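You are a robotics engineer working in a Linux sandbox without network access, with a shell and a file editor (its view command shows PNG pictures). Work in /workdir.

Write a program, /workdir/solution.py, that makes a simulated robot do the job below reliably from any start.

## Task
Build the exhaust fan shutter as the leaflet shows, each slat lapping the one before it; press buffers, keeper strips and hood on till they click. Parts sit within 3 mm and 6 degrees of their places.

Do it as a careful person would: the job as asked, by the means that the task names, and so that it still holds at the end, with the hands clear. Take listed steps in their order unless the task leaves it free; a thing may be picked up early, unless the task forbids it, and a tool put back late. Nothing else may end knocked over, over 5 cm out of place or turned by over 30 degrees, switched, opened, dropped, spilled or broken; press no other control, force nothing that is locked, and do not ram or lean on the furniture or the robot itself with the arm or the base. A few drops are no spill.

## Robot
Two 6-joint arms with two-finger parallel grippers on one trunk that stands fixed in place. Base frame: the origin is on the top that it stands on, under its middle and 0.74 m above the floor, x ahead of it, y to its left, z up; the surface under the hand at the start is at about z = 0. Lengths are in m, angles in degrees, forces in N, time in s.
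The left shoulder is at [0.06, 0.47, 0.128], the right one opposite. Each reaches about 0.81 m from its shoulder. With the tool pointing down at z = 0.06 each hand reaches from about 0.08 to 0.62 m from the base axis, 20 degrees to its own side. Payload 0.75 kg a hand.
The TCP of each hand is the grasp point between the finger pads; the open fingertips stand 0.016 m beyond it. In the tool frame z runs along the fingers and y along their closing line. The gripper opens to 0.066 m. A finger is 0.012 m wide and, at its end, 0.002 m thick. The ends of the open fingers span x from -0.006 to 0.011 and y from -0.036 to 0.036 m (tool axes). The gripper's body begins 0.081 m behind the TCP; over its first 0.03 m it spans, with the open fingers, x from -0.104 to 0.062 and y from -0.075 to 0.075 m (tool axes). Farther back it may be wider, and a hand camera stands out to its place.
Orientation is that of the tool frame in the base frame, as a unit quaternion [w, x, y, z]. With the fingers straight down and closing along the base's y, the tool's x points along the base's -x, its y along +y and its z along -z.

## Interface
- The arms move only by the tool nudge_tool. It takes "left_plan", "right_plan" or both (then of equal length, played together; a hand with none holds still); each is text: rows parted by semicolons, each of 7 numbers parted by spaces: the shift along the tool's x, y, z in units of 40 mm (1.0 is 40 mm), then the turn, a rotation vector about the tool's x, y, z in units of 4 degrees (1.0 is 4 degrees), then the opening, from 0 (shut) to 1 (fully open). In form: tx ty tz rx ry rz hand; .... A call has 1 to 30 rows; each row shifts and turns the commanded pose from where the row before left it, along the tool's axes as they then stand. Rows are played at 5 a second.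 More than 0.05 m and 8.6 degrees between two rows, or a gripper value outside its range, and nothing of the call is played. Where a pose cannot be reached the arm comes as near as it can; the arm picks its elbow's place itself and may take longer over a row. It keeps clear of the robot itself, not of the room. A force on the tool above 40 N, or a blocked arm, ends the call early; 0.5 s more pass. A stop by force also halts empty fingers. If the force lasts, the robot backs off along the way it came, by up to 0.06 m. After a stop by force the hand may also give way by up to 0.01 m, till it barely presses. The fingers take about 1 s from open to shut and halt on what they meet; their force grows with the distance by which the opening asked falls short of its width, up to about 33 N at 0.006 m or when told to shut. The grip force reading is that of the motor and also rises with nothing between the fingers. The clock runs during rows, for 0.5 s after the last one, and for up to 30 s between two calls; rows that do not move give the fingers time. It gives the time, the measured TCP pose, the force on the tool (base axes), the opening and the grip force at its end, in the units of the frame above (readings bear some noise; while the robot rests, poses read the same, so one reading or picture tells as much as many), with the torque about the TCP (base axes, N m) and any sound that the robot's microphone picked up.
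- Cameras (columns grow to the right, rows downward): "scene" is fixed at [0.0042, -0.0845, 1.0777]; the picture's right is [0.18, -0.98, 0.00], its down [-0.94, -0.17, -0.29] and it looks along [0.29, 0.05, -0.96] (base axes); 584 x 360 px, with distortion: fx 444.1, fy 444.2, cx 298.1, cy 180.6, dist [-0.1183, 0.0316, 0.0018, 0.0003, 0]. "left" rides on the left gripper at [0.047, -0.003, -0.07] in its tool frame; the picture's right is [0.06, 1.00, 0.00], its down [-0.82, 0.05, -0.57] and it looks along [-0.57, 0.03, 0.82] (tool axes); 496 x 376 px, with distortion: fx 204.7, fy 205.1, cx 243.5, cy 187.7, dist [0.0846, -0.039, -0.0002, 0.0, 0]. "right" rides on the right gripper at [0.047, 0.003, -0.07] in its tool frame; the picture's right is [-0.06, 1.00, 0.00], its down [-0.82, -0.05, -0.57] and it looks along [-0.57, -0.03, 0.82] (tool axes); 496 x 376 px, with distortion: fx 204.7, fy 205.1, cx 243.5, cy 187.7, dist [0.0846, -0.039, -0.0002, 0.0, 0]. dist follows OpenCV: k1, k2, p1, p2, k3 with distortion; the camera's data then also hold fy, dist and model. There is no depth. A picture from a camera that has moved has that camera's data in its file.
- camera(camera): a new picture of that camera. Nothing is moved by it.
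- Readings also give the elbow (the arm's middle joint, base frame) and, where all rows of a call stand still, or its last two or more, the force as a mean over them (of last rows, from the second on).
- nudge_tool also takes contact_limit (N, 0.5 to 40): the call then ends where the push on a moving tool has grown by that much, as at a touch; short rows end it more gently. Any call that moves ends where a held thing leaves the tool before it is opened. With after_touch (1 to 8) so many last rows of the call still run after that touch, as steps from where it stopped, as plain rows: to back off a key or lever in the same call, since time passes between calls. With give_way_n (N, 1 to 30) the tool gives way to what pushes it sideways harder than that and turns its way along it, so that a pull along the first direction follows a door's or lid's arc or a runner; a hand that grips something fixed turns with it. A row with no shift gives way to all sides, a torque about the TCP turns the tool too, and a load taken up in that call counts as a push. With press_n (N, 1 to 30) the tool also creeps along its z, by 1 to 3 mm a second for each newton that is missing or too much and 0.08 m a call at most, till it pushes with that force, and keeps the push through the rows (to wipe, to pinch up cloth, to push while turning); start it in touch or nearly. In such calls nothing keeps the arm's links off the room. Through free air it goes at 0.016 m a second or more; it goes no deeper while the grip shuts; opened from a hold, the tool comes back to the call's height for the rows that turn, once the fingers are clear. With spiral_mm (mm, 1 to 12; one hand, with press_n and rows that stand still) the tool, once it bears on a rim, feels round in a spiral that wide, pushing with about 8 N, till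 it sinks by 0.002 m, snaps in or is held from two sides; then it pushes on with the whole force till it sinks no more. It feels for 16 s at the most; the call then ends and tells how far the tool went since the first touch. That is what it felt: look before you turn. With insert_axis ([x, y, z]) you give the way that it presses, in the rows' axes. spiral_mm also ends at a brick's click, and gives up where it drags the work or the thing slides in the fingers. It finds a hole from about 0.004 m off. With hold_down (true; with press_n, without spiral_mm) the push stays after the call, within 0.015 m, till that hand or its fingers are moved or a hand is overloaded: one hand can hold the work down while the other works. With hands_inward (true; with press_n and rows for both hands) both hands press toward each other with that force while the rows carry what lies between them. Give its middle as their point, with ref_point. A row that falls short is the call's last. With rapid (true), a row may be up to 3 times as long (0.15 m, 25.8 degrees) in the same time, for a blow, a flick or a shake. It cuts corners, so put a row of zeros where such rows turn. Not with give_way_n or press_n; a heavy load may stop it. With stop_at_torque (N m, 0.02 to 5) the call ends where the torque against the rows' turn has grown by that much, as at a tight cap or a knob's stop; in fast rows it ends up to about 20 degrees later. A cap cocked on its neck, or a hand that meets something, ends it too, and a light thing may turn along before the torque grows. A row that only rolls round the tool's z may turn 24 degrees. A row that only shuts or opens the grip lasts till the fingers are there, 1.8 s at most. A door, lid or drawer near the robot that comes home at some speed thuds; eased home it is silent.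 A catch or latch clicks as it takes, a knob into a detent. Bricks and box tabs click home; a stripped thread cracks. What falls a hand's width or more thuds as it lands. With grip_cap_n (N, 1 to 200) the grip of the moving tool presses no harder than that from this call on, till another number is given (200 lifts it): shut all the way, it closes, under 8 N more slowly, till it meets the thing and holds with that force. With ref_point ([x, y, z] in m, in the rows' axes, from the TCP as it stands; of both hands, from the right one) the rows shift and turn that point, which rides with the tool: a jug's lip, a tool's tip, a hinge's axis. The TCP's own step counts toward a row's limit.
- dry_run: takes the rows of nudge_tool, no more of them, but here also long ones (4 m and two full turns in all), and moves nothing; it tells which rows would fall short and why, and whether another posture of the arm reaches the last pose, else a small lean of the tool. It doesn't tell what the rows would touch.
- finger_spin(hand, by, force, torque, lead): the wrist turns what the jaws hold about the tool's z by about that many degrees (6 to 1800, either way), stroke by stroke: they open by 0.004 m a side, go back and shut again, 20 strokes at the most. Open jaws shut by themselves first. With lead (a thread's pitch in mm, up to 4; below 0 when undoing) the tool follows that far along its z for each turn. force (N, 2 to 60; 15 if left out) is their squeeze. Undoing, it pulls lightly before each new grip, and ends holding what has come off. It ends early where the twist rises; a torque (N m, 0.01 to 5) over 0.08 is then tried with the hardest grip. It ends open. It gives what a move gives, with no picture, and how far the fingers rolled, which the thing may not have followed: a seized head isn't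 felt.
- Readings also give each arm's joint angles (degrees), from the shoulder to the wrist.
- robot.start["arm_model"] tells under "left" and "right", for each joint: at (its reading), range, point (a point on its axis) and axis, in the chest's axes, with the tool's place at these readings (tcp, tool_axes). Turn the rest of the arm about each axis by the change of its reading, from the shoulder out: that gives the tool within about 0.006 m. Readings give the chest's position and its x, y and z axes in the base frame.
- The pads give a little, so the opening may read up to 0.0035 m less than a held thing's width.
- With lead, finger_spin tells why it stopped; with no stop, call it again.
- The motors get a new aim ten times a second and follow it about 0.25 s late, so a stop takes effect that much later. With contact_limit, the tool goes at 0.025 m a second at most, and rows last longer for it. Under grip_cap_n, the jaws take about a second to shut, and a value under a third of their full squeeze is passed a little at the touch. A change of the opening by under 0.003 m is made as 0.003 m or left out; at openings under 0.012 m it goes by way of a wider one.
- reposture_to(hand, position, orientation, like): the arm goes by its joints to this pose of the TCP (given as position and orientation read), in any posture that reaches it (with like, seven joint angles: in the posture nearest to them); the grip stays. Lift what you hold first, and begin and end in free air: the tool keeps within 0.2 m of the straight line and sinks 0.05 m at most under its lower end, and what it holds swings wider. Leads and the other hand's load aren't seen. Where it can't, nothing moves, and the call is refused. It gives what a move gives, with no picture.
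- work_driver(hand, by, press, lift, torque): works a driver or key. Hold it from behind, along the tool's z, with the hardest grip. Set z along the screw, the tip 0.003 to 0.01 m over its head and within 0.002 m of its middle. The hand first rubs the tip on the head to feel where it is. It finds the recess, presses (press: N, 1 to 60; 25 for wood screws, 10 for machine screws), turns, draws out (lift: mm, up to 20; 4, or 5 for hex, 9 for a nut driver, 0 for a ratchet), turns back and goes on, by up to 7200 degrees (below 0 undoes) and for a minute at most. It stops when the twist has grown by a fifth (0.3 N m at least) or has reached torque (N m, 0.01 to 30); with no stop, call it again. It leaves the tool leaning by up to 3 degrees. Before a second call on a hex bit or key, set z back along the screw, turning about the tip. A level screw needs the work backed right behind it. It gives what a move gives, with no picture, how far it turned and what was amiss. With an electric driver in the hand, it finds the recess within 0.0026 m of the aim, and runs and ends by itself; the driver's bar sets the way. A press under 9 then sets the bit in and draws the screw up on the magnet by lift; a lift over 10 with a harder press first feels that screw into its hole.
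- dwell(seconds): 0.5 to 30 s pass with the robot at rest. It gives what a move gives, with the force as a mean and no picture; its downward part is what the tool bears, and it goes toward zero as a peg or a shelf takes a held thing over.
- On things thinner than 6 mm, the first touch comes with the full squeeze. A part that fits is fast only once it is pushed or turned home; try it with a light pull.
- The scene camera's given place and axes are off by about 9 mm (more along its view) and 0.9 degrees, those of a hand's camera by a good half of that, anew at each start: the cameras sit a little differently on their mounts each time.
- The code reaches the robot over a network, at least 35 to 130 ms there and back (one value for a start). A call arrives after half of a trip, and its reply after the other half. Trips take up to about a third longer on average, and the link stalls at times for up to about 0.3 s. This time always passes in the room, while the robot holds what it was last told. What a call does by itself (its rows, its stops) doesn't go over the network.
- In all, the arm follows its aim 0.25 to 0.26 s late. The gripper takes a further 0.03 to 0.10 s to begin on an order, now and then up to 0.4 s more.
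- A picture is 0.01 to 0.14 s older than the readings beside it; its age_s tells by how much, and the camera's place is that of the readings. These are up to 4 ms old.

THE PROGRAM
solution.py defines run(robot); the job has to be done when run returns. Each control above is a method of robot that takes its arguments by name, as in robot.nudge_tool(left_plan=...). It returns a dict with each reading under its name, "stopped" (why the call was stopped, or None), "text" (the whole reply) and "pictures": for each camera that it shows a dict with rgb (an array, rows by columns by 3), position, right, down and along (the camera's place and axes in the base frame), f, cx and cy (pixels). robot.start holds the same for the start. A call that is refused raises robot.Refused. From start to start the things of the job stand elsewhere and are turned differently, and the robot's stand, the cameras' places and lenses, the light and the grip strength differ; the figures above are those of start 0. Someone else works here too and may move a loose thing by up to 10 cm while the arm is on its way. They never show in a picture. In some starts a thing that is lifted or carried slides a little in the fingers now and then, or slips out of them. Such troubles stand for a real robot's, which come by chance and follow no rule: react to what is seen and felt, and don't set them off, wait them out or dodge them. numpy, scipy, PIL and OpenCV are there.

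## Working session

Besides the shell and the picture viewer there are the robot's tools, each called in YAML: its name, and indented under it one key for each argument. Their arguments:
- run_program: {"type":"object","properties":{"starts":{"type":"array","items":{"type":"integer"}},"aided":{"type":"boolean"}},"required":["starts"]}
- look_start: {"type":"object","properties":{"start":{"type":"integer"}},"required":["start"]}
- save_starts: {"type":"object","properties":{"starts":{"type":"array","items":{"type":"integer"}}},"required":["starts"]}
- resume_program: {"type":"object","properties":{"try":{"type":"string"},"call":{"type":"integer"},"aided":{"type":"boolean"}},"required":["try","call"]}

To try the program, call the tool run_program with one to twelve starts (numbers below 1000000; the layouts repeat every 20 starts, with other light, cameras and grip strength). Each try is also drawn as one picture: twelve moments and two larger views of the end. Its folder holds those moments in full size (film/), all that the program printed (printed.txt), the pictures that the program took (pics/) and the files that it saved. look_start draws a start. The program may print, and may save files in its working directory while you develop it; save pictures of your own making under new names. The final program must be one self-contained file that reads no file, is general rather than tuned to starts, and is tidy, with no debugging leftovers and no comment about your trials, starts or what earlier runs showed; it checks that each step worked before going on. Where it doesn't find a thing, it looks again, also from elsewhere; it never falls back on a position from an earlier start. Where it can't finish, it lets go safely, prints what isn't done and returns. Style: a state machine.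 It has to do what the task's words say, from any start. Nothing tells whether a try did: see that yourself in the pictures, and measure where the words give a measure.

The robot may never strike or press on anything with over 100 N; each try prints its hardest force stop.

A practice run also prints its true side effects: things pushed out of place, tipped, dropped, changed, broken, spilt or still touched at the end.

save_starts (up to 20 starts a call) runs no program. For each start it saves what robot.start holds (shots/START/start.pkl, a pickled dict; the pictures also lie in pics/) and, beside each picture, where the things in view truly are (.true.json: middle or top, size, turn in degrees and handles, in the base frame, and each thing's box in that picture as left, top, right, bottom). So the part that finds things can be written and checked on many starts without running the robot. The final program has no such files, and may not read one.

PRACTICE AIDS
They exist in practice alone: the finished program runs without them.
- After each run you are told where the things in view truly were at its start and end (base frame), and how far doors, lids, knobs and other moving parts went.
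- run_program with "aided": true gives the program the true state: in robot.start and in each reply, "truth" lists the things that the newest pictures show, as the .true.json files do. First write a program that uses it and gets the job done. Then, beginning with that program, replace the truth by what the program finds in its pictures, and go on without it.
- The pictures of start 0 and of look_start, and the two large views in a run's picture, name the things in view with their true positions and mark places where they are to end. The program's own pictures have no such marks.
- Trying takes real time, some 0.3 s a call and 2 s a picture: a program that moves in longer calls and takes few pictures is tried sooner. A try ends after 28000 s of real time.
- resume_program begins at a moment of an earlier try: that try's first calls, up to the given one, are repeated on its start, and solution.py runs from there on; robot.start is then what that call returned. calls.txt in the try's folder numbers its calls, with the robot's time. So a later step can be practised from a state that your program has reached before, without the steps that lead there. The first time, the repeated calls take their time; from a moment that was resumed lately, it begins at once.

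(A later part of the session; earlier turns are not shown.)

run_program:
  starts: [600,601,602,603,604,605,606,607,608,609,610,614]

```text
start 600: the program ran to its end; ended at 1181 s after 675 calls; force stops 0; side effects: none; picture: runs/043_start600/film.png
truly, at the start (base frame, m): shutter frame middle [0.337, 0.089, 0.022], turned -85.0 degrees; shutter slat middle [0.242, 0.31, 0.024], turned -90.0 degrees; shutter slat middle [0.306, 0.31, 0.024], turned -90.0 degrees; shutter slat middle [0.37, 0.31, 0.024], turned -90.0 degrees; shutter slat middle [0.434, 0.31, 0.024], turned -90.0 degrees; shutter slat middle [0.498, 0.31, 0.024], turned -90.0 degrees; insect screen middle [0.327, -0.14, 0.024], turned -61.0 degrees; rubber buffer middle [0.462, -0.103, 0.015], turned -167.0 degrees; rubber buffer middle [0.285, -0.37, 0.006], turned -96.0 degrees; keeper strip middle [0.325, -0.267, 0.015], turned -90.0 degrees; keeper strip middle [0.327, -0.415, 0.011], turned -178.0 degrees; rain hood middle [0.472, -0.314, 0.016], turned -78.0 degrees; trim board middle [0.35, -0.205, 0.008], turned -90.0 degrees; brown plug middle [0.525, -0.218, 0.006], turned 0.0 degrees; yellow plug middle [0.554, -0.218, 0.006], turned 0.0 degrees; slat board middle [0.37, 0.31, 0.011], turned -90.0 degrees
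truly, at the end (base frame, m): shutter frame middle [0.269, 0.048, 0.022], turned -173.0 degrees; shutter slat middle [0.264, 0.081, 0.033], turned -173.0 degrees; shutter slat middle [0.262, 0.109, 0.033], turned -173.0 degrees; shutter slat middle [0.272, 0.026, 0.033], turned -173.0 degrees; shutter slat middle [0.268, 0.054, 0.033], turned -173.0 degrees; shutter slat middle [0.276, -0.002, 0.033], turned -173.0 degrees; insect screen middle [0.268, 0.045, 0.012], turned -173.0 degrees; keeper strip middle [0.189, 0.038, 0.04], turned 7.0 degrees; keeper strip middle [0.349, 0.058, 0.04], turned 7.0 degrees; rain hood middle [0.279, -0.038, 0.052], turned -173.0 degrees; slat board middle [0.37, 0.31, 0.011], turned -90.0 degrees; trim board middle [0.35, -0.205, 0.008], turned -90.0 degrees; brown lead middle [0.525, -0.345, 0.003]; brown plug middle [0.525, -0.218, 0.006], turned 0.0 degrees; brown plug middle [0.525, -0.472, 0.006], turned 0.0 degrees; yellow lead middle [0.555, -0.345, 0.003]

start 601: the program ran to its end; ended at 731 s after 337 calls; force stops 0; side effects: none; picture: runs/043_start601/film.png
truly, at the start (base frame, m): shutter frame middle [0.259, 0.019, 0.022], turned -9.0 degrees; shutter slat middle [0.175, 0.256, 0.024], turned -93.0 degrees; shutter slat middle [0.239, 0.253, 0.024], turned -93.0 degrees; shutter slat middle [0.302, 0.249, 0.024], turned -93.0 degrees; shutter slat middle [0.366, 0.246, 0.024], turned -93.0 degrees; shutter slat middle [0.43, 0.243, 0.024], turned -93.0 degrees; insect screen middle [0.315, -0.205, 0.024], turned -90.0 degrees; rubber buffer middle [0.172, -0.2, 0.015], turned -166.0 degrees; rubber buffer middle [0.153, -0.253, 0.006], turned 3.0 degrees; keeper strip middle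 [0.275, -0.317, 0.015], turned -90.0 degrees; keeper strip middle [0.282, -0.451, 0.011], turned -15.0 degrees; rain hood middle [0.425, -0.225, 0.027], turned -90.0 degrees; trim board middle [0.3, -0.255, 0.008], turned -90.0 degrees; brown plug middle [0.475, -0.268, 0.006], turned 0.0 degrees; slat board middle [0.303, 0.249, 0.011], turned -93.0 degrees; yellow plug middle [0.504, -0.268, 0.006], turned 0.0 degrees
truly, at the end (base frame, m): shutter frame middle [0.266, 0.039, 0.022], turned 175.0 degrees; shutter slat middle [0.175, 0.256, 0.024], turned -93.0 degrees; shutter slat middle [0.239, 0.253, 0.024], turned -93.0 degrees; shutter slat middle [0.302, 0.249, 0.024], turned -93.0 degrees; shutter slat middle [0.366, 0.246, 0.024], turned -93.0 degrees; shutter slat middle [0.43, 0.243, 0.024], turned -93.0 degrees; insect screen middle [0.265, 0.036, 0.012], turned 175.0 degrees; rubber buffer middle [0.233, 0.12, 0.025], turned 78.0 degrees; rubber buffer middle [0.153, -0.253, 0.006], turned 3.0 degrees; keeper strip middle [0.275, -0.316, 0.015], turned -90.0 degrees; keeper strip middle [0.282, -0.451, 0.011], turned -15.0 degrees; rain hood middle [0.425, -0.225, 0.027], turned -90.0 degrees; trim board middle [0.3, -0.254, 0.008], turned -90.0 degrees; slat board middle [0.303, 0.249, 0.011], turned -93.0 degrees; brown lead middle [0.475, -0.395, 0.003]; brown plug middle [0.475, -0.268, 0.006], turned 0.0 degrees
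buffer, pick: something is in the fingers' way
buffer, pick: something is in the fingers' way
buffer, pick: something is in the fingers' way
buffer, pick: something is in the fingers' way
buffer, pick: something is in the fingers' way
buffer, pick: something is in the fingers' way
buffer, pick: something is in the fingers' way
buffer, pick: something is in the fingers' way
buffer, pick: something is in the fingers' way
buffer, pick: something is in the fingers' way
buffer, pick: something is in the fingers' way
Not done: buffer, slat, slat, slat, slat, slat, keeper strip, keeper strip, hood

start 602: the program ran to its end; ended at 1437 s after 761 calls; force stops 0; side effects: none; picture: runs/043_start602/film.png
truly, at the start (base frame, m): shutter frame middle [0.271, 0.023, 0.022], turned 96.0 degrees; shutter slat middle [0.224, 0.274, 0.024], turned -95.0 degrees; shutter slat middle [0.288, 0.269, 0.024], turned -95.0 degrees; shutter slat middle [0.352, 0.264, 0.024], turned -95.0 degrees; shutter slat middle [0.416, 0.259, 0.024], turned -95.0 degrees; shutter slat middle [0.479, 0.254, 0.024], turned -95.0 degrees; insect screen middle [0.365, -0.205, 0.024], turned -90.0 degrees; rubber buffer middle [0.204, -0.163, 0.006], turned 87.0 degrees; rubber buffer middle [0.212, -0.434, 0.006], turned -140.0 degrees; keeper strip middle [0.205, -0.323, 0.015], turned -99.0 degrees; keeper strip middle [0.325, -0.367, 0.015], turned -90.0 degrees; rain hood middle [0.475, -0.225, 0.027], turned -90.0 degrees; trim board middle [0.35, -0.255, 0.008], turned -90.0 degrees; slat board middle [0.352, 0.264, 0.011], turned -95.0 degrees; brown plug middle [0.525, -0.268, 0.006], turned 0.0 degrees; leaflet middle [0.645, 0.003, 0.133], turned -90.0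 degrees
truly, at the end (base frame, m): shutter frame middle [0.278, 0.041, 0.022], turned -180.0 degrees; shutter slat middle [0.277, -0.01, 0.033], turned 180.0 degrees; shutter slat middle [0.279, 0.074, 0.033], turned -180.0 degrees; shutter slat middle [0.279, 0.047, 0.033], turned -180.0 degrees; shutter slat middle [0.277, 0.103, 0.033], turned -180.0 degrees; shutter slat middle [0.278, 0.019, 0.033], turned -180.0 degrees; insect screen middle [0.279, 0.04, 0.012], turned 0.0 degrees; keeper strip middle [0.359, 0.042, 0.04], turned -180.0 degrees; keeper strip middle [0.197, 0.041, 0.04], turned 1.0 degrees; rain hood middle [0.279, -0.045, 0.052], turned -179.0 degrees; trim board middle [0.35, -0.255, 0.008], turned -90.0 degrees; slat board middle [0.352, 0.264, 0.011], turned -95.0 degrees; brown lead middle [0.525, -0.395, 0.003]; brown plug middle [0.525, -0.268, 0.006], turned 0.0 degrees; yellow lead middle [0.555, -0.395, 0.003]; yellow plug middle [0.554, -0.268, 0.006], turned 0.0 degrees
buffer, pick: it is not where it was

start 603: the program ran to its end; ended at 1234 s after 718 calls; force stops 0; side effects: none; picture: runs/043_start603/film.png
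truly, at the start (base frame, m): shutter frame middle [0.257, 0.071, 0.022], turned 21.0 degrees; shutter slat middle [0.207, 0.293, 0.017], turned -124.0 degrees; shutter slat middle [0.306, 0.31, 0.024], turned -90.0 degrees; shutter slat middle [0.37, 0.31, 0.024], turned -90.0 degrees; shutter slat middle [0.434, 0.31, 0.024], turned -90.0 degrees; shutter slat middle [0.498, 0.31, 0.024], turned -90.0 degrees; insect screen middle [0.377, -0.162, 0.024], turned -91.0 degrees; rubber buffer middle [0.275, -0.126, 0.015], turned 150.0 degrees; rubber buffer middle [0.403, -0.326, 0.015], turned -80.0 degrees; keeper strip middle [0.334, -0.273, 0.015], turned -91.0 degrees; keeper strip middle [0.334, -0.414, 0.011], turned 16.0 degrees; rain hood middle [0.535, -0.197, 0.017], turned 178.0 degrees; trim board middle [0.361, -0.211, 0.008], turned -91.0 degrees; slat board middle [0.37, 0.31, 0.011], turned -90.0 degrees; brown plug middle [0.525, -0.218, 0.006], turned 0.0 degrees; leaflet middle [0.635, 0.075, 0.133], turned -90.0 degrees
truly, at the end (base frame, m): shutter frame middle [0.27, 0.042, 0.022], turned 180.0 degrees; shutter slat middle [0.27, 0.075, 0.033], turned 180.0 degrees; shutter slat middle [0.271, 0.104, 0.033], turned 180.0 degrees; shutter slat middle [0.27, 0.02, 0.033], turned 180.0 degrees; shutter slat middle [0.269, 0.048, 0.033], turned 180.0 degrees; shutter slat middle [0.271, -0.009, 0.033], turned 180.0 degrees; insect screen middle [0.271, 0.041, 0.012], turned 180.0 degrees; keeper strip middle [0.189, 0.042, 0.04], turned 0.0 degrees; keeper strip middle [0.351, 0.042, 0.04], turned -180.0 degrees; rain hood middle [0.269, -0.044, 0.052], turned 180.0 degrees; slat board middle [0.37, 0.31, 0.011], turned -90.0 degrees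; trim board middle [0.361, -0.211, 0.008], turned -91.0 degrees; brown lead middle [0.525, -0.345, 0.003]; brown plug middle [0.525, -0.218, 0.006], turned 0.0 degrees; brown plug middle [0.525, -0.472, 0.006], turned 0.0 degrees; yellow lead middle [0.555, -0.345, 0.003]

start 604: the program ran to its end; ended at 1280 s after 747 calls; force stops 0; side effects: none; picture: runs/043_start604/film.png
truly, at the start (base frame, m): shutter frame middle [0.255, 0.068, 0.022], turned -90.0 degrees; shutter slat middle [0.185, 0.313, 0.024], turned -89.0 degrees; shutter slat middle [0.249, 0.315, 0.024], turned -89.0 degrees; shutter slat middle [0.313, 0.317, 0.024], turned -89.0 degrees; shutter slat middle [0.373, 0.352, 0.023], turned 91.0 degrees; shutter slat middle [0.446, 0.237, 0.019], turned -86.0 degrees; insect screen middle [0.294, -0.129, 0.024], turned 85.0 degrees; rubber buffer middle [0.159, -0.103, 0.006], turned -89.0 degrees; rubber buffer middle [0.357, -0.282, 0.015], turned 170.0 degrees; keeper strip middle [0.207, -0.264, 0.015], turned 92.0 degrees; keeper strip middle [0.318, -0.387, 0.012], turned 24.0 degrees; rain hood middle [0.429, -0.183, 0.027], turned -93.0 degrees; trim board middle [0.303, -0.207, 0.008], turned -93.0 degrees; slat board middle [0.314, 0.317, 0.011], turned -89.0 degrees; brown plug middle [0.475, -0.218, 0.006], turned 0.0 degrees; yellow plug middle [0.504, -0.218, 0.006], turned 0.0 degrees
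truly, at the end (base frame, m): shutter frame middle [0.266, 0.054, 0.022], turned -179.0 degrees; shutter slat middle [0.265, 0.058, 0.033], turned -179.0 degrees; shutter slat middle [0.265, 0.115, 0.033], turned -179.0 degrees; shutter slat middle [0.266, 0.087, 0.033], turned -179.0 degrees; shutter slat middle [0.265, 0.031, 0.033], turned -179.0 degrees; shutter slat middle [0.266, 0.003, 0.033], turned -179.0 degrees; insect screen middle [0.265, 0.051, 0.012], turned 0.0 degrees; keeper strip middle [0.347, 0.055, 0.04], turned 0.0 degrees; keeper strip middle [0.185, 0.053, 0.04], turned -180.0 degrees; rain hood middle [0.267, -0.032, 0.052], turned -179.0 degrees; slat board middle [0.314, 0.317, 0.011], turned -89.0 degrees; trim board middle [0.303, -0.207, 0.008], turned -93.0 degrees; brown lead middle [0.475, -0.345, 0.003]; brown plug middle [0.475, -0.218, 0.006], turned 0.0 degrees; yellow lead middle [0.505, -0.345, 0.003]; brown plug middle [0.475, -0.472, 0.006], turned 0.0 degrees
buffer, find: not found

start 605: the program ran to its end; ended at 1031 s after 600 calls; force stops 0; side effects: none; picture: runs/043_start605/film.png
truly, at the start (base frame, m): shutter frame middle [0.347, 0.02, 0.022], turned -100.0 degrees; shutter slat middle [0.191, 0.26, 0.024], turned -90.0 degrees; shutter slat middle [0.255, 0.26, 0.024], turned -90.0 degrees; shutter slat middle [0.319, 0.26, 0.024], turned -90.0 degrees; shutter slat middle [0.383, 0.26, 0.024], turned -90.0 degrees; shutter slat middle [0.447, 0.26, 0.024], turned -90.0 degrees; insect screen middle [0.317, -0.219, 0.024], turned -89.0 degrees; keeper strip middle [0.279, -0.331, 0.015], turned -89.0 degrees; keeper strip middle [0.28, -0.381, 0.015], turned -89.0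 degrees; rain hood middle [0.427, -0.236, 0.027], turned -89.0 degrees; trim board middle [0.303, -0.269, 0.008], turned -89.0 degrees; brown plug middle [0.475, -0.268, 0.006], turned 0.0 degrees; slat board middle [0.32, 0.26, 0.011], turned -90.0 degrees; yellow plug middle [0.504, -0.268, 0.006], turned 0.0 degrees; leaflet middle [0.593, 0.029, 0.133], turned -90.0 degrees; brown lead middle [0.475, -0.395, 0.003]
truly, at the end (base frame, m): shutter frame middle [0.277, 0.046, 0.022], turned 179.0 degrees; shutter slat middle [0.277, 0.024, 0.033], turned 179.0 degrees; shutter slat middle [0.277, 0.05, 0.033], turned 179.0 degrees; shutter slat middle [0.278, 0.108, 0.033], turned 179.0 degrees; shutter slat middle [0.278, 0.079, 0.033], turned 179.0 degrees; shutter slat middle [0.278, -0.005, 0.033], turned 179.0 degrees; keeper strip middle [0.358, 0.045, 0.04], turned 0.0 degrees; keeper strip middle [0.196, 0.047, 0.04], turned 0.0 degrees; rain hood middle [0.276, -0.04, 0.052], turned 180.0 degrees; trim board middle [0.303, -0.269, 0.008], turned -89.0 degrees; slat board middle [0.32, 0.26, 0.011], turned -90.0 degrees; brown lead middle [0.475, -0.395, 0.003]; brown plug middle [0.475, -0.268, 0.006], turned 0.0 degrees; yellow lead middle [0.505, -0.395, 0.003]; yellow plug middle [0.504, -0.268, 0.006], turned 0.0 degrees; orange work shirt middle [0.502, 0.492, 0.044], its own corners (two of the hem, then the upper outer ends) [[0.51, 0.398, 0.003], [0.483, 0.503, 0.002], [0.631, 0.411, 0.012], [0.443, 0.423, 0.001]], the middle of its top edge [0.534, 0.602, 0.004], 12% lying open

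start 606: the program ran to its end; ended at 1430 s after 831 calls; force stops 0; side effects: none; picture: runs/043_start606/film.png
truly, at the start (base frame, m): shutter frame middle [0.279, 0.045, 0.022], turned -89.0 degrees; shutter slat middle [0.17, 0.264, 0.024], turned -86.0 degrees; shutter slat middle [0.234, 0.268, 0.024], turned -86.0 degrees; shutter slat middle [0.297, 0.272, 0.024], turned -86.0 degrees; shutter slat middle [0.361, 0.277, 0.024], turned -86.0 degrees; shutter slat middle [0.425, 0.281, 0.024], turned -86.0 degrees; insect screen middle [0.309, -0.175, 0.023], turned 84.0 degrees; rubber buffer middle [0.21, -0.427, 0.006], turned -106.0 degrees; keeper strip middle [0.275, -0.317, 0.015], turned -90.0 degrees; keeper strip middle [0.275, -0.367, 0.015], turned -90.0 degrees; rain hood middle [0.488, -0.247, 0.018], turned 170.0 degrees; trim board middle [0.3, -0.255, 0.008], turned -90.0 degrees; brown plug middle [0.475, -0.268, 0.006], turned 0.0 degrees; yellow plug middle [0.504, -0.268, 0.006], turned 0.0 degrees; slat board middle [0.298, 0.272, 0.011], turned -86.0 degrees; brown lead middle [0.475, -0.395, 0.003]
truly, at the end (base frame, m): shutter frame middle [0.275, 0.046, 0.022], turned -179.0 degrees; shutter slat middle [0.277, -0.005, 0.033], turned -179.0 degrees; shutter slat middle [0.275, 0.108, 0.033], turned -179.0 degrees; shutter slat middle [0.275, 0.052, 0.033], turned -179.0 degrees; shutter slat middle [0.275, 0.08, 0.033], turned -179.0 degrees; shutter slat middle [0.275, 0.024, 0.033], turned -179.0 degrees; insect screen middle [0.275, 0.044, 0.012], turned -179.0 degrees; keeper strip middle [0.356, 0.047, 0.04], turned 0.0 degrees; keeper strip middle [0.194, 0.045, 0.04], turned 0.0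 degrees; rain hood middle [0.276, -0.04, 0.052], turned -179.0 degrees; slat board middle [0.298, 0.272, 0.011], turned -86.0 degrees; trim board middle [0.3, -0.255, 0.008], turned -90.0 degrees; brown lead middle [0.475, -0.395, 0.003]; brown plug middle [0.475, -0.268, 0.006], turned 0.0 degrees; yellow lead middle [0.505, -0.395, 0.003]; yellow plug middle [0.504, -0.268, 0.006], turned 0.0 degrees
buffer, pick: it is not where it was
hood, hand_over: the right arm was stopped: stopped in row 29 (right hand): the held thing left the tool; the commanded pose is now the measured one

start 607: the program ran to its end; ended at 1152 s after 640 calls; force stops 0; side effects: none; picture: runs/043_start607/film.png
truly, at the start (base frame, m): shutter frame middle [0.285, 0.072, 0.022], turned -101.0 degrees; shutter slat middle [0.198, 0.308, 0.024], turned -92.0 degrees; shutter slat middle [0.262, 0.306, 0.024], turned -92.0 degrees; shutter slat middle [0.326, 0.305, 0.024], turned -92.0 degrees; shutter slat middle [0.39, 0.303, 0.024], turned -92.0 degrees; shutter slat middle [0.454, 0.301, 0.024], turned -92.0 degrees; insect screen middle [0.365, -0.155, 0.024], turned -90.0 degrees; rubber buffer middle [0.263, -0.091, 0.015], turned -37.0 degrees; keeper strip middle [0.263, -0.415, 0.006], turned -58.0 degrees; keeper strip middle [0.254, -0.315, 0.015], turned -84.0 degrees; rain hood middle [0.475, -0.175, 0.027], turned -90.0 degrees; trim board middle [0.35, -0.205, 0.008], turned -90.0 degrees; slat board middle [0.326, 0.305, 0.011], turned -92.0 degrees; leaflet middle [0.634, 0.102, 0.133], turned -92.0 degrees; brown plug middle [0.525, -0.218, 0.006], turned 0.0 degrees; yellow plug middle [0.554, -0.218, 0.006], turned 0.0 degrees
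truly, at the end (base frame, m): shutter frame middle [0.276, 0.049, 0.022], turned -175.0 degrees; shutter slat middle [0.279, 0.027, 0.033], turned -175.0 degrees; shutter slat middle [0.276, 0.055, 0.033], turned -175.0 degrees; shutter slat middle [0.271, 0.11, 0.033], turned -175.0 degrees; shutter slat middle [0.273, 0.082, 0.033], turned -175.0 degrees; shutter slat middle [0.28, -0.002, 0.033], turned -175.0 degrees; keeper strip middle [0.196, 0.042, 0.04], turned 5.0 degrees; keeper strip middle [0.357, 0.056, 0.04], turned -175.0 degrees; rain hood middle [0.284, -0.037, 0.052], turned -175.0 degrees; slat board middle [0.326, 0.305, 0.011], turned -92.0 degrees; trim board middle [0.35, -0.205, 0.008], turned -90.0 degrees; brown lead middle [0.525, -0.345, 0.003]; brown plug middle [0.525, -0.218, 0.006], turned 0.0 degrees; brown plug middle [0.525, -0.472, 0.006], turned 0.0 degrees; yellow lead middle [0.555, -0.345, 0.003]; yellow plug middle [0.554, -0.218, 0.006], turned 0.0 degrees
buffer, pick: it is not where it was

start 608: the program ran to its end; ended at 1156 s after 658 calls; force stops 0; side effects: none; picture: runs/043_start608/film.png
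truly, at the start (base frame, m): shutter frame middle [0.306, 0.036, 0.022], turned -88.0 degrees; shutter slat middle [0.184, 0.26, 0.024], turned -86.0 degrees; shutter slat middle [0.248, 0.265, 0.024], turned -86.0 degrees; shutter slat middle [0.312, 0.27, 0.024], turned -86.0 degrees; shutter slat middle [0.376, 0.275, 0.024], turned -86.0 degrees; shutter slat middle [0.44, 0.28, 0.024], turned -86.0 degrees; insect screen middle [0.297, -0.182, 0.024], turned -18.0 degrees; keeper strip middle [0.275, -0.317, 0.015], turned -90.0 degrees; keeper strip middle [0.244, -0.395, 0.014], turned -106.0 degrees; rain hood middle [0.456, -0.256, 0.011], turned 90.0 degrees; trim board middle [0.3, -0.255, 0.008], turned -90.0 degrees; slat board middle [0.312, 0.27, 0.011], turned -86.0 degrees; brown plug middle [0.478, -0.268, 0.006], turned -1.0 degrees; leaflet middle [0.585, 0.025, 0.133], turned -90.0 degrees; yellow plug middle [0.504, -0.268, 0.006], turned 0.0 degrees; brown lead middle [0.475, -0.395, 0.003]
truly, at the end (base frame, m): shutter frame middle [0.277, 0.042, 0.022], turned -180.0 degrees; shutter slat middle [0.277, 0.019, 0.033], turned -180.0 degrees; shutter slat middle [0.279, -0.008, 0.033], turned -180.0 degrees; shutter slat middle [0.278, 0.103, 0.033], turned -180.0 degrees; shutter slat middle [0.277, 0.048, 0.033], turned -180.0 degrees; shutter slat middle [0.277, 0.076, 0.033], turned -180.0 degrees; insect screen middle [0.278, 0.039, 0.012], turned -179.0 degrees; keeper strip middle [0.196, 0.041, 0.04], turned 0.0 degrees; keeper strip middle [0.358, 0.043, 0.04], turned -180.0 degrees; rain hood middle [0.278, -0.044, 0.052], turned 180.0 degrees; slat board middle [0.312, 0.27, 0.011], turned -86.0 degrees; trim board middle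 [0.3, -0.255, 0.008], turned -90.0 degrees; brown lead middle [0.475, -0.395, 0.003]; brown plug middle [0.478, -0.268, 0.006], turned -1.0 degrees; yellow lead middle [0.505, -0.395, 0.003]; yellow plug middle [0.505, -0.268, 0.006], turned 0.0 degrees
hood, hand_over: the right arm was stopped: stopped in row 6 (right hand): the held thing left the tool; the commanded pose is now the measured one

start 609: the program ran to its end; ended at 1130 s after 659 calls; force stops 0; side effects: none; picture: runs/043_start609/film.png
truly, at the start (base frame, m): shutter frame middle [0.333, 0.072, 0.022], turned -160.0 degrees; shutter slat middle [0.232, 0.324, 0.024], turned -90.0 degrees; shutter slat middle [0.296, 0.325, 0.024], turned -90.0 degrees; shutter slat middle [0.36, 0.325, 0.024], turned -90.0 degrees; shutter slat middle [0.424, 0.325, 0.024], turned -90.0 degrees; shutter slat middle [0.488, 0.325, 0.024], turned -90.0 degrees; insect screen middle [0.365, -0.155, 0.024], turned -90.0 degrees; rubber buffer middle [0.256, -0.118, 0.015], turned -74.0 degrees; rubber buffer middle [0.329, -0.315, 0.015], turned -104.0 degrees; keeper strip middle [0.325, -0.267, 0.015], turned -90.0 degrees; keeper strip middle [0.25, -0.42, 0.006], turned 50.0 degrees; rain hood middle [0.475, -0.175, 0.027], turned -90.0 degrees; slat board middle [0.361, 0.325, 0.011], turned -90.0 degrees; trim board middle [0.35, -0.205, 0.008], turned -90.0 degrees; leaflet middle [0.649, 0.056, 0.133], turned -90.0 degrees; brown plug middle [0.525, -0.218, 0.006], turned 0.0 degrees
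truly, at the end (base frame, m): shutter frame middle [0.267, 0.044, 0.022], turned -179.0 degrees; shutter slat middle [0.267, 0.078, 0.033], turned -179.0 degrees; shutter slat middle [0.266, 0.106, 0.033], turned -179.0 degrees; shutter slat middle [0.268, 0.022, 0.033], turned -179.0 degrees; shutter slat middle [0.268, 0.049, 0.033], turned -179.0 degrees; shutter slat middle [0.267, -0.007, 0.033], turned -179.0 degrees; keeper strip middle [0.186, 0.043, 0.04], turned 0.0 degrees; keeper strip middle [0.348, 0.045, 0.04], turned 0.0 degrees; rain hood middle [0.268, -0.042, 0.052], turned -179.0 degrees; slat board middle [0.36, 0.325, 0.011], turned -90.0 degrees; trim board middle [0.35, -0.205, 0.008], turned -90.0 degrees; brown lead middle [0.525, -0.345, 0.003]; brown plug middle [0.525, -0.218, 0.006], turned 0.0 degrees; brown plug middle [0.525, -0.472, 0.006], turned 0.0 degrees; yellow lead middle [0.555, -0.345, 0.003]; yellow plug middle [0.554, -0.218, 0.006], turned 0.0 degrees

start 610: the program ran to its end; ended at 1453 s after 787 calls; force stops 0; side effects: none; picture: runs/043_start610/film.png
truly, at the start (base frame, m): shutter frame middle [0.366, 0.022, 0.022], turned -94.0 degrees; shutter slat middle [0.214, 0.265, 0.024], turned -89.0 degrees; shutter slat middle [0.278, 0.266, 0.024], turned -89.0 degrees; shutter slat middle [0.342, 0.268, 0.024], turned -89.0 degrees; shutter slat middle [0.406, 0.269, 0.024], turned -89.0 degrees; shutter slat middle [0.47, 0.271, 0.024], turned -89.0 degrees; insect screen middle [0.328, -0.218, 0.024], turned -134.0 degrees; rubber buffer middle [0.199, -0.201, 0.006], turned 99.0 degrees; rubber buffer middle [0.207, -0.428, 0.006], turned 143.0 degrees; keeper strip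 middle [0.4, -0.417, 0.006], turned 88.0 degrees; keeper strip middle [0.245, -0.37, 0.015], turned 92.0 degrees; rain hood middle [0.485, -0.269, 0.012], turned 92.0 degrees; slat board middle [0.343, 0.268, 0.011], turned -89.0 degrees; trim board middle [0.35, -0.255, 0.008], turned -90.0 degrees; leaflet middle [0.639, 0.094, 0.133], turned -91.0 degrees; brown plug middle [0.525, -0.268, 0.006], turned 0.0 degrees
truly, at the end (base frame, m): shutter frame middle [0.283, 0.041, 0.022], turned -180.0 degrees; shutter slat middle [0.283, 0.019, 0.033], turned -180.0 degrees; shutter slat middle [0.283, 0.075, 0.033], turned -180.0 degrees; shutter slat middle [0.282, 0.102, 0.033], turned -180.0 degrees; shutter slat middle [0.283, 0.046, 0.033], turned -180.0 degrees; shutter slat middle [0.284, -0.01, 0.033], turned -180.0 degrees; insect screen middle [0.283, 0.038, 0.012], turned -180.0 degrees; keeper strip middle [0.202, 0.04, 0.04], turned -180.0 degrees; keeper strip middle [0.364, 0.041, 0.04], turned 1.0 degrees; rain hood middle [0.284, -0.045, 0.052], turned -179.0 degrees; slat board middle [0.343, 0.268, 0.011], turned -89.0 degrees; trim board middle [0.35, -0.255, 0.008], turned -90.0 degrees; brown lead middle [0.525, -0.395, 0.003]; brown plug middle [0.525, -0.268, 0.006], turned 0.0 degrees; yellow lead middle [0.555, -0.395, 0.003]; yellow plug middle [0.554, -0.268, 0.006], turned 0.0 degrees
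buffer, pick: something is in the fingers' way

start 614: the program ran to its end; ended at 1141 s after 654 calls; force stops 0; side effects: none; picture: runs/043_start614/film.png
truly, at the start (base frame, m): shutter frame middle [0.279, 0.029, 0.022], turned -88.0 degrees; shutter slat middle [0.164, 0.25, 0.024], turned -88.0 degrees; shutter slat middle [0.228, 0.252, 0.024], turned -88.0 degrees; shutter slat middle [0.292, 0.254, 0.024], turned -88.0 degrees; shutter slat middle [0.356, 0.257, 0.024], turned -88.0 degrees; shutter slat middle [0.419, 0.259, 0.024], turned -88.0 degrees; insect screen middle [0.315, -0.205, 0.024], turned -90.0 degrees; rubber buffer middle [0.21, -0.111, 0.006], turned 176.0 degrees; rubber buffer middle [0.196, -0.462, 0.006], turned 104.0 degrees; keeper strip middle [0.275, -0.317, 0.015], turned -90.0 degrees; keeper strip middle [0.303, -0.396, 0.014], turned -73.0 degrees; rain hood middle [0.425, -0.225, 0.027], turned -90.0 degrees; trim board middle [0.3, -0.255, 0.008], turned -90.0 degrees; slat board middle [0.292, 0.254, 0.011], turned -88.0 degrees; brown plug middle [0.475, -0.268, 0.006], turned 0.0 degrees; yellow plug middle [0.504, -0.268, 0.006], turned 0.0 degrees
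truly, at the end (base frame, m): shutter frame middle [0.264, 0.043, 0.022], turned -180.0 degrees; shutter slat middle [0.264, 0.021, 0.033], turned -180.0 degrees; shutter slat middle [0.264, 0.048, 0.033], turned -180.0 degrees; shutter slat middle [0.264, 0.077, 0.033], turned -180.0 degrees; shutter slat middle [0.264, 0.105, 0.033], turned -180.0 degrees; shutter slat middle [0.263, -0.009, 0.033], turned -180.0 degrees; keeper strip middle [0.183, 0.043, 0.04], turned -180.0 degrees; keeper strip middle [0.345, 0.043, 0.04], turned -180.0 degrees; rain hood middle [0.264, -0.043, 0.052], turned 180.0 degrees; slat board middle [0.292, 0.254, 0.011], turned -88.0 degrees; trim board middle [0.3, -0.254, 0.008], turned -90.0 degrees; brown lead middle [0.475, -0.395, 0.003]; brown plug middle [0.475, -0.268, 0.006], turned 0.0 degrees; yellow lead middle [0.505, -0.395, 0.003]; yellow plug middle [0.504, -0.268, 0.006], turned 0.0 degrees; orange work shirt middle [0.502, 0.492, 0.044], its own corners (two of the hem, then the upper outer ends) [[0.51, 0.398, 0.003], [0.483, 0.502, 0.002], [0.631, 0.411, 0.012], [0.443, 0.423, 0.001]], the middle of its top edge [0.534, 0.602, 0.004], 12% lying open
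```

View /workdir/runs/043_start601/film.png

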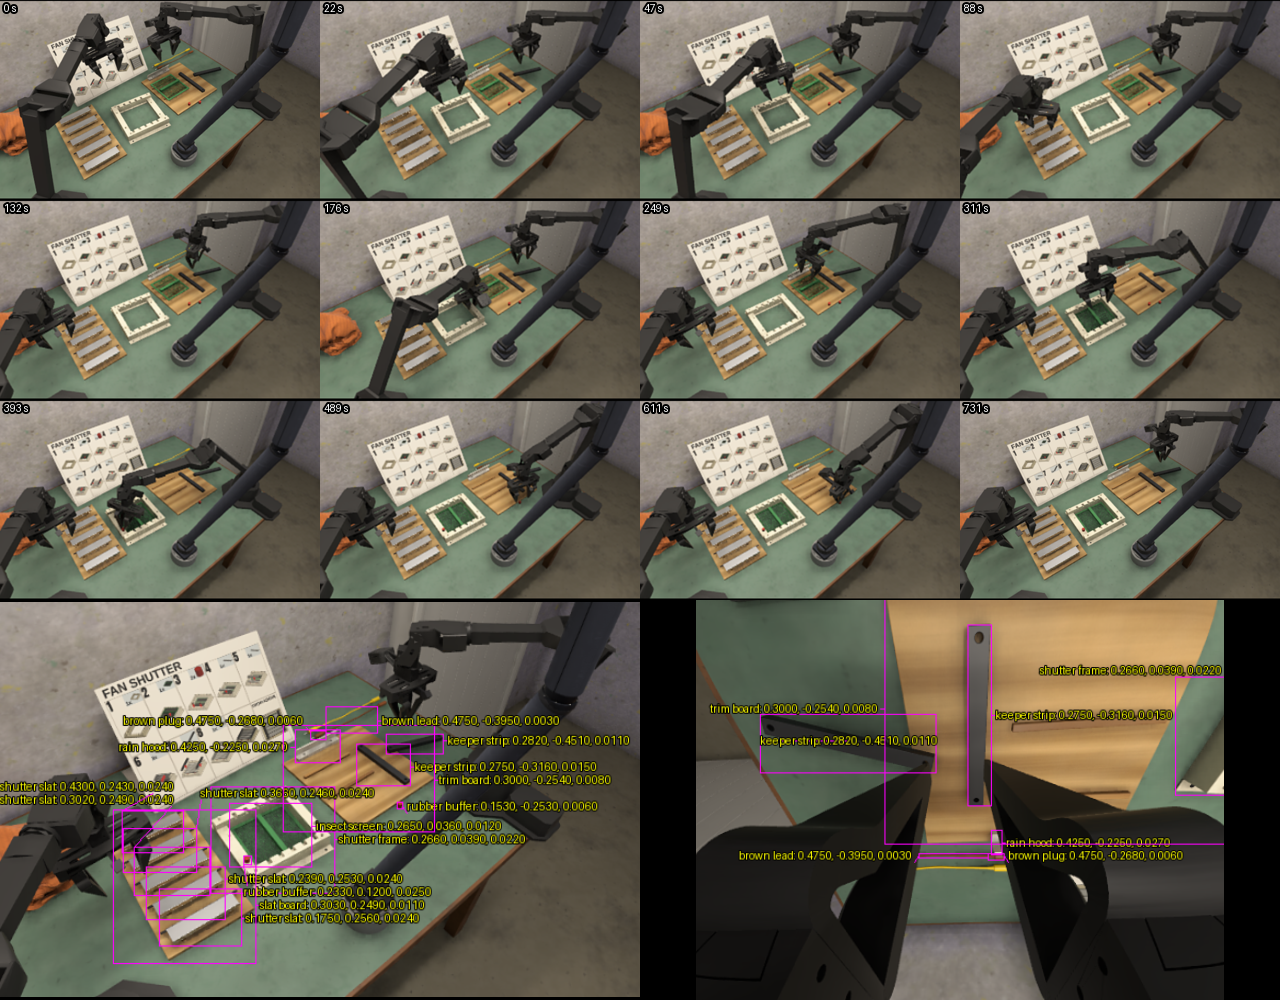

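```bash
cd /workdir && cut -c1-200 runs/043_start601/calls.txt | sed -n 150,260p; ls runs/043_start601/pics | tail -50 | tr '\n' ' '; cat src/hand.py
```

```text
150 339.8 s nudge_tool
151 340.9 s nudge_tool
152 342.3 s nudge_tool
153 344.4 s nudge_tool
154 344.5 s camera
155 351.5 s nudge_tool
156 352.8 s nudge_tool
157 352.9 s camera
158 354.4 s nudge_tool
159 355.8 s nudge_tool
160 356.9 s nudge_tool
161 358.0 s nudge_tool
162 359.0 s nudge_tool
163 360.1 s nudge_tool
164 361.2 s nudge_tool
165 362.3 s nudge_tool
166 362.4 s camera
167 363.9 s nudge_tool
168 365.0 s nudge_tool
169 366.0 s nudge_tool
170 367.1 s nudge_tool
171 368.1 s nudge_tool
172 369.2 s nudge_tool
173 369.3 s camera
174 370.7 s nudge_tool
175 371.8 s nudge_tool
176 372.9 s nudge_tool
177 374.0 s nudge_tool
178 375.1 s nudge_tool
179 375.2 s camera
180 377.2 s nudge_tool
181 378.3 s nudge_tool
182 379.3 s nudge_tool
183 380.4 s nudge_tool
184 380.5 s camera
185 382.0 s nudge_tool
186 383.1 s nudge_tool
187 384.1 s nudge_tool
188 385.2 s nudge_tool
189 386.3 s nudge_tool
190 386.5 s camera
191 388.8 s nudge_tool
192 390.7 s nudge_tool
193 392.6 s nudge_tool
194 393.6 s nudge_tool
195 395.1 s nudge_tool
196 396.9 s nudge_tool
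197 399.3 s nudge_tool
198 399.4 s camera
199 403.0 s nudge_tool
200 403.2 s camera
201 408.7 s nudge_tool
202 408.8 s camera
203 416.3 s nudge_tool
204 416.5 s camera
205 428.4 s nudge_tool
206 429.9 s nudge_tool
207 430.0 s camera
208 431.5 s nudge_tool
209 432.5 s nudge_tool
210 433.7 s nudge_tool
211 434.7 s nudge_tool
212 435.8 s nudge_tool
213 436.8 s nudge_tool
214 438.7 s nudge_tool
215 445.4 s nudge_tool
216 445.5 s camera
217 452.4 s nudge_tool
218 452.6 s camera
219 464.0 s nudge_tool
220 465.1 s nudge_tool
221 465.2 s camera
222 466.6 s nudge_tool
223 467.8 s nudge_tool
224 468.9 s nudge_tool
225 469.9 s nudge_tool
226 471.1 s nudge_tool
227 472.1 s nudge_tool
228 473.2 s nudge_tool
229 474.2 s nudge_tool
230 476.1 s nudge_tool
231 482.3 s nudge_tool
232 482.4 s camera
233 489.4 s nudge_tool
234 489.5 s camera
235 495.9 s nudge_tool
236 496.0 s camera
237 497.7 s nudge_tool
238 498.8 s nudge_tool
239 499.8 s nudge_tool
240 500.9 s nudge_tool
241 502.8 s nudge_tool
242 507.3 s nudge_tool
243 507.5 s camera
244 512.4 s nudge_tool
245 512.5 s camera
246 518.4 s nudge_tool
247 518.5 s camera
248 519.9 s nudge_tool
249 521.0 s nudge_tool
250 522.1 s nudge_tool
251 523.1 s nudge_tool
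252 525.0 s nudge_tool
253 531.0 s nudge_tool
254 531.1 s camera
255 536.2 s nudge_tool
256 536.3 s camera
257 546.3 s nudge_tool
258 547.4 s nudge_tool
259 547.5 s camera
260 549.2 s nudge_tool
273_right.json 273_right.png 280_right.json 280_right.png 282_right.json 282_right.png 285_right.json 285_right.png 292_right.json 292_right.png 294_right.json 294_right.png 298_right.json 298_right.png 306_right.json 306_right.png 308_right.json 308_right.png 311_right.json 311_right.png 319_right.json 319_right.png 321_right.json 321_right.png 323_right.json 323_right.png 332_right.json 332_right.png 334_right.json 334_right.png 337_right.json 337_right.png 345_right.json 345_right.png 347_right.json 347_right.png 349_right.json 349_right.png 358_right.json 358_right.png 360_right.json 360_right.png 362_right.json 362_right.png 369_right.json 369_right.png 371_right.json 371_right.png 374_right.json 374_right.png from src.parts import *

# The joints stick until their command leads them by this much; the shoulder's share grows with its load.
DEAD_BAND = np.radians([0.14, 0.135, 0.42, 0.18, 0.22, 0.15])
STIFFNESS = np.array([340.0, 340, 340, 110, 110, 110])
JOINT_NOISE = np.radians([0.06, 0.1, 0.12, 0.1, 0.12, 0.12])
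WAIST_LIMIT = 76.3
LEAN_TOLERANCE = np.radians(2.2)
TOUCH = 9.0
STRIDE = 0.035
FINGERTIPS = np.array([[0.004, 0, TIP]])
# The camera's pole and the arms' own feet: x, y, how near the robot lets a gripper come, and height.
POSTS = np.array([(0, 0, 0.105, 1.0), (0.06, 0.47, 0.108, 0.14), (0.06, -0.47, 0.108, 0.14)])
# Points of a gripper, in the tool's axes, and how far the robot keeps each from that arm's foot.
GUARD = np.array([(2, -35, 7, 125), (2, 35, 7, 125), (0, -40, -62, 149), (0, 40, -62, 149), (-19, 0, -159, 194)]) * MM
FOOT_TOP = 0.041
FRAME_WEIGHT = 6.5


class Trouble(Exception):
    """A step did not go as it should."""


def finger_points(opening):
    """Points on the fingers, in the tool's axes."""
    rings = [(16, (-1, 4, 9), (0, 2.3)), (11, (-2.8, 10), (0.5, 4.3)), (6, (-4.5, 11), (1, 6.3)), (-4, (-8, 13), (2, 10.4)),
             (-14, (-12, 15), (3, 14.4)), (-35, (-20, 21), (23,))]
    return np.array([(x, side * (y + opening / 2 / MM), z) for z, xs, ys in rings for x in xs for y in ys for side in (-1, 1)]) * MM


# Points on the gripper's body and its camera, in the tool's axes.
BODY_POINTS = np.array([(x, y, z) for x in (-104, -20, 62) for y in range(-75, 76, 25) for z in (-81, -130)]
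                       + [(66, y, -62) for y in (-22, 22)] + [(x, y, -52) for x in (-28, 32) for y in (-55, 55)]
                       + [(x, y, -220) for x in (-45, 45) for y in (-45, 45)]) * MM


def post_room(points):
    """How far points stay outside the room that the robot keeps round its own body."""
    level = np.linalg.norm(points[:, None, :2] - POSTS[:, :2], axis=2)
    return (np.hypot(level, np.maximum(points[:, 2:] - POSTS[:, 3], 0)) - POSTS[:, 2]).min(1)


class Hand(Body):
    """One arm: moves its fingers to true poses, in spite of the friction in its joints."""

    def __init__(self, robot, side):
        super().__init__(robot.start, side)
        self.robot, self.reply = robot, robot.start
        self.q = self.joints(self.reply)
        self.command, self.sent, self.band = self.q.copy(), self.q.copy(), DEAD_BAND.copy()
        self.opening = FULL_OPENING
        self.clicks = 0
        self.mirror = np.array([1, np.sign(self.shoulder[1]), 1])
        self.find_fingers(self.reply["pictures"][side])
        self.blank = self.view(self.reply["pictures"][side], self.reply)

    @property
    def T(self):
        return self.tool(self.q)

    @property
    def width(self):
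        return self.reply[self.side + "_gripper_width"]

    @property
    def force(self):
        return np.array(self.reply[self.side + "_wrist_force"])

    @property
    def shoulder(self):
        return self.chain.points[1]

    def call(self, control, **arguments):
        """Uses one of the robot's controls, and counts the clicks that are heard meanwhile; a pop undoes one."""
        try:
            reply = getattr(self.robot, control)(**arguments)
        except self.robot.Refused as refusal:
            raise Trouble(f"{control} was refused: {refusal}") from refusal
        heard = " ".join(line for line in reply["text"].splitlines() if "heard" in line)
        self.clicks += heard.count("snap") + heard.count("click") - heard.count("pop")
        return reply

    def look(self):
        return self.view(self.call("camera", camera=self.side)["pictures"][self.side], self.reply)

    def joints_for(self, T, near=None):
        """The readings at which the fingers are truly at T, or None if that is not well within reach."""
        base, hand = self.ends(self.errors)
        goal = inv(base) @ T @ inv(hand)
        wrist = goal[:3, 3] - 0.2 * goal[:3, 2] - self.shoulder
        if np.linalg.norm(wrist) > 0.594 or np.linalg.norm(wrist[:2]) < 0.1:
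            return None
        q = near
        if near is None:
            q, home = self.chain.zero.copy(), self.chain.points[4] - self.shoulder
            q[0] += (np.arctan2(wrist[1], wrist[0]) - np.arctan2(home[1], home[0])) * self.chain.axes[0, 2]
            now, _, axes = self.chain.links(q)
            q[5] += rotvec(goal[:3, :3] @ now[:3, :3].T) @ axes[5]
        q = self.chain.inverse(goal, q)
        if q is None:
            return None
        q = q - self.offsets(q, self.errors)
        if near is None:
            q[5] = (q[5] + np.pi) % (2 * np.pi) - np.pi
        low, high = self.chain.range.T
        allowed = np.all((q > low + 0.04) & (q < high - 0.04)) and abs(np.degrees(q[0])) < WAIST_LIMIT
        return q if allowed and (q[2] < 2 or self.foot_room(q) > 0) else None

    def foot_room(self, q):
        """How far the gripper stays outside the room that the robot keeps round this arm's foot."""
        points = apply(self.chain.forward(q), GUARD[:, :3])
        level = np.linalg.norm((points - self.shoulder)[:, :2], axis=1)
        return (np.hypot(level, np.maximum(points[:, 2] - FOOT_TOP, 0)) - GUARD[:, 3]).min()

    def burden(self, T, P):
        """The cost of bearing the frame at P with the tool at T: far out, the shoulder is too weak for it."""
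        q = self.joints_for(T)
        if q is None:
            return np.inf
        _, points, axes = self.chain.links(q)
        return 8 * ramp(abs(self.chain.weight_torque(q)[1] - axes[1] @ np.cross(P[:3, 3] - points[1], FRAME_WEIGHT * Z)), 10, 11.2)

    def strain(self, *poses):
        """How awkward some poses are for the arm: 0 if all are easy, infinite if one is out of reach."""
        worst = 0
        for T in poses:
            q = self.joints_for(T)
            if q is None or post_room(apply(T, BODY_POINTS)).min() < 0:
                return np.inf
            degrees = np.abs(np.degrees(q))
            waist = ramp(degrees[0], 68, 75) + 6 * ramp(degrees[0], 74, WAIST_LIMIT)
            elbow = ramp(degrees[2], 48, 30) if q[2] < 2 else 6 * ramp(self.foot_room(q), 0.014, 0)
            worst = max(worst, waist + elbow + ramp(degrees[4], 35, 15) + ramp(degrees[5], 150, 173))
        return worst

    def path(self, q, T, step):
        """Joint angles along the straight way from q to T, eased at both ends."""
        end = self.joints_for(T)
        if end is None:
            raise Trouble("a pose is out of reach")
        start = self.tool(q)
        count = max(np.linalg.norm(T[:3, 3] - start[:3, 3]) / step, np.abs(end - q).max() / np.radians(9) * min(2, STRIDE / step))
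        count = int(count * 1.15) + 2
        pace = np.minimum(np.minimum(np.arange(count) + 1, count - np.arange(count)), 3)
        way, near = [], q
        for share in np.cumsum(pace) / pace.sum():
            blend = q + (end - q) * share
            near = self.joints_for(pose(self.tool(blend)[:3, :3], start[:3, 3] + (T[:3, 3] - start[:3, 3]) * share), near)
            way.append(blend if near is None else near)
            near = way[-1]
        return way

    def way(self, q, poses):
        """Joint angles from q through those of some poses that are within reach."""
        way = [q]
        for T in poses:
            if self.joints_for(T) is not None and np.abs(gap(T, self.tool(way[-1]))).max() > 2 * MM:
                way += self.path(way[-1], T, STRIDE)
        return way

    def bands(self, q):
        load = abs(self.chain.weight_torque(q)[1])
        return self.band * (1, max(load, 2), 1, 1, 1, 1)

    def play(self, commands):
        """Sends joint commands as rows."""
        rows, aim = [], self.chain.forward(self.command)
        for command in commands:
            whole = gap(self.chain.forward(command), aim)
            count = int(max(np.linalg.norm(whole[:3]) / 0.048, np.linalg.norm(whole[3:]) / np.radians(8.4))) + 1
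            for _ in range(count):
                local = both(aim[:3, :3].T) @ whole / count
                rows.append(np.r_[local[:3] / 0.04, np.degrees(local[3:]) / 4, self.opening / FULL_OPENING])
                aim = nudged(aim, whole / count)
        self.command = self.sent = commands[-1]
        for first in range(0, len(rows), 30):
            plan = "; ".join(" ".join(f"{value:.6f}" for value in row) for row in rows[first:first + 30])
            self.reply = self.call("nudge_tool", **{self.side + "_plan": plan})
            self.q = self.joints(self.reply)
            if self.reply["stopped"] or "out of reach" in self.reply["text"]:
                self.command = self.q.copy()
                raise Trouble(f"the {self.side} arm was stopped: {self.reply['stopped'] or 'out of reach'}")

    def follow(self, way, free=True):
        """Leads the joints along a way. In free air, what they then lag by corrects the model of their friction."""
        commands, command, reached, sense = [], self.command, self.q, np.zeros(6)
        before, slack = self.q, self.command - self.q
        for q in way:
            moves = np.abs(q - reached) > np.radians(0.04)
            sense = np.where(moves, np.sign(q - reached), sense)
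            command, reached = np.where(moves, q + sense * self.bands(q), command), np.where(moves, q, reached)
            commands.append(command)
        self.play(commands)
        if free:
            short = (reached - self.q) * sense
            stuck = (sense != 0) & (np.abs(self.q - before) < np.radians(0.04))
            self.command = self.command - sense * np.where(stuck, short + np.radians(0.03), 0.7 * short)
            reverse = (slack * sense < -0.5 * self.bands(self.q)) & (np.abs(way[-1] - before).max() < np.radians(4))
            self.band = np.clip(self.band * (1 + 0.15 * reverse * short / self.bands(self.q)), 0.6 * DEAD_BAND, 1.5 * DEAD_BAND)

    def move(self, T, step, free=True):
        self.follow(self.path(self.q, T, step), free)

    def back_off(self, distance):
        """Draws the fingers back along themselves, or as nearly so as the arm reaches."""
        inward = unit((self.shoulder - self.T[:3, 3]) * (1, 1, 0))
        for swerve in (0, 0.3 * X, 0.3 * Y * self.mirror, 0.5 * inward, -0.5 * inward, 1.5 * inward):
            for way in (-self.T[:3, 2], Z):
                T = pose(p=distance * unit(way + swerve)) @ self.T
                if self.strain(T) < np.inf:
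                    return self.move(T, step=distance / 4)

    def settle(self, T, points, tolerance, tries=8):
        """Creeps to T until some points of the tool are within (level, upright) mm of where T puts them, or rest on something."""
        scale = np.tile(1 / (np.array(tolerance)[[0, 0, 1]] * MM), len(points))
        for _ in range(tries):
            now = self.T
            miss = (apply(T, points) - apply(now, points)).ravel() * scale
            lean = gap(T, now)[3:] / LEAN_TOLERANCE
            if max(np.abs(miss).max(), np.abs(lean).max()) < 1 or self.force[2] > TOUCH and miss[2::3].mean() < 1:
                break
            J = self.chain.jacobian(self.q)
            J = np.vstack([np.vstack([J[:3] - skew(p) @ J[3:] for p in points @ now[:3, :3].T]) * scale[:, None], J[3:] / LEAN_TOLERANCE])
            miss, best = np.r_[miss, lean], None
            lead = (self.command - self.q) / self.bands(self.q)
            for chosen in itertools.product((0, 1), repeat=6):
                chosen = np.array(chosen, bool)
                step = np.linalg.solve((J * chosen).T @ (J * chosen) + np.eye(6) * 1e3, (J * chosen).T @ miss)
                noise = JOINT_NOISE * chosen * (1.5 - 0.5 * np.clip(lead * np.sign(step), -1, 1))
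                cost = ((J @ step - miss) ** 2).sum() + 0.3 * ((J * noise) ** 2).sum()
                if np.abs(step).max() > np.radians(0.05) and (best is None or cost < best[0]):
                    best = cost, step
            if best is None:
                break
            self.follow([self.q + best[1]] * 2, free=self.force[2] < TOUCH)

    def lower(self, T, points, level, stride=3 * MM, up=Z):
        """Creeps down to T, holding some points of the tool on their lines. Returns by how much it was kept short."""
        free, stalls, lead = self.force[2], 0, 0
        short = (apply(self.T, points) - apply(T, points)).mean(0) @ up
        for _ in range(int(short / stride) + 6):
            if short < 0.7 * MM:
                break
            self.settle(pose(p=max(0, short - stride) * up) @ T, points, (level, 0.6), 1)
            before, short = short, (apply(self.T, points) - apply(T, points)).mean(0) @ up
            stalls = stalls + 1 if before - short < 0.3 * min(before, stride) else 0
            lead = lead + self.sent - self.command if stalls else 0
            note("      lower", short * 1e3, gap(self.T, T) * np.repeat([1e3, 57.3], 3), "F", self.force)  #DEV
            if self.force[2] - free > (TOUCH, 5, 2, -np.inf)[stalls]:
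                break
        self.command = self.command + lead
        return short

    def push(self, force, rows=4):
        """Bears with a force (base axes) on what the tool touches."""
        goal = self.q + self.chain.jacobian(self.q)[:3].T @ force / STIFFNESS
        self.play([self.command + (goal - self.command) * min(1, (k + 1) / (rows - 1)) for k in range(rows)])

    def relax(self, rest=0):
        self.push(-rest * Z, 2)

    def grip(self, opening):
        self.opening = float(np.clip(opening, 0, FULL_OPENING))
        self.play([self.command] * 3)
```

```bash
cd /workdir && ls runs/043_start601/pics/*.png | xargs -n1 basename | tr '\n' ' ' | cut -c400-; cat runs/043_start601/pics/374_right.json; python - <<'EOF'
import cv2,glob,numpy as np,json
fs=sorted(glob.glob('/workdir/runs/043_start601/pics/*_right.png'))
fs=[f for f in fs if int(f.split('/')[-1][:3])>=236][:16]
ims=[]
for f in fs:
    im=cv2.imread(f); cv2.putText(im,f.split('/')[-1][:3],(5,20),0,0.7,(0,255,255),2); ims.append(cv2.resize(im,None,fx=0.8,fy=0.8))
cv2.imwrite('/workdir/v/m.png',np.vstack([np.hstack(ims[i:i+4]) for i in range(0,16,4)]))
EOF
```

```text
ng 115_right.png 117_right.png 120_right.png 122_right.png 131_right.png 133_right.png 141_right.png 144_right.png 151_right.png 161_right.png 167_right.png 169_right.png 171_right.png 173_right.png 176_right.png 184_right.png 188_right.png 197_right.png 204_right.png 211_right.png 216_right.png 222_right.png 231_right.png 233_right.png 235_right.png 238_right.png 241_right.png 251_right.png 253_right.png 257_right.png 268_right.png 271_right.png 273_right.png 280_right.png 282_right.png 285_right.png 292_right.png 294_right.png 298_right.png 306_right.png 308_right.png 311_right.png 319_right.png 321_right.png 323_right.png 332_right.png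 334_right.png 337_right.png 345_right.png 347_right.png 349_right.png 358_right.png 360_right.png 362_right.png 369_right.png 371_right.png 374_right.png 
{"position": [0.1389, -0.2888, 0.1185], "right": [-0.99, 0.1393, -0.0242], "down": [0.0947, 0.7803, 0.6181], "along": [0.105, 0.6097, -0.7857], "f": 204.7, "cx": 243.5, "cy": 187.7, "fy": 205.1, "dist": [0.0846, -0.039, -0.0002, 0.0, 0], "model": "radial", "age_s": 0.037}
```

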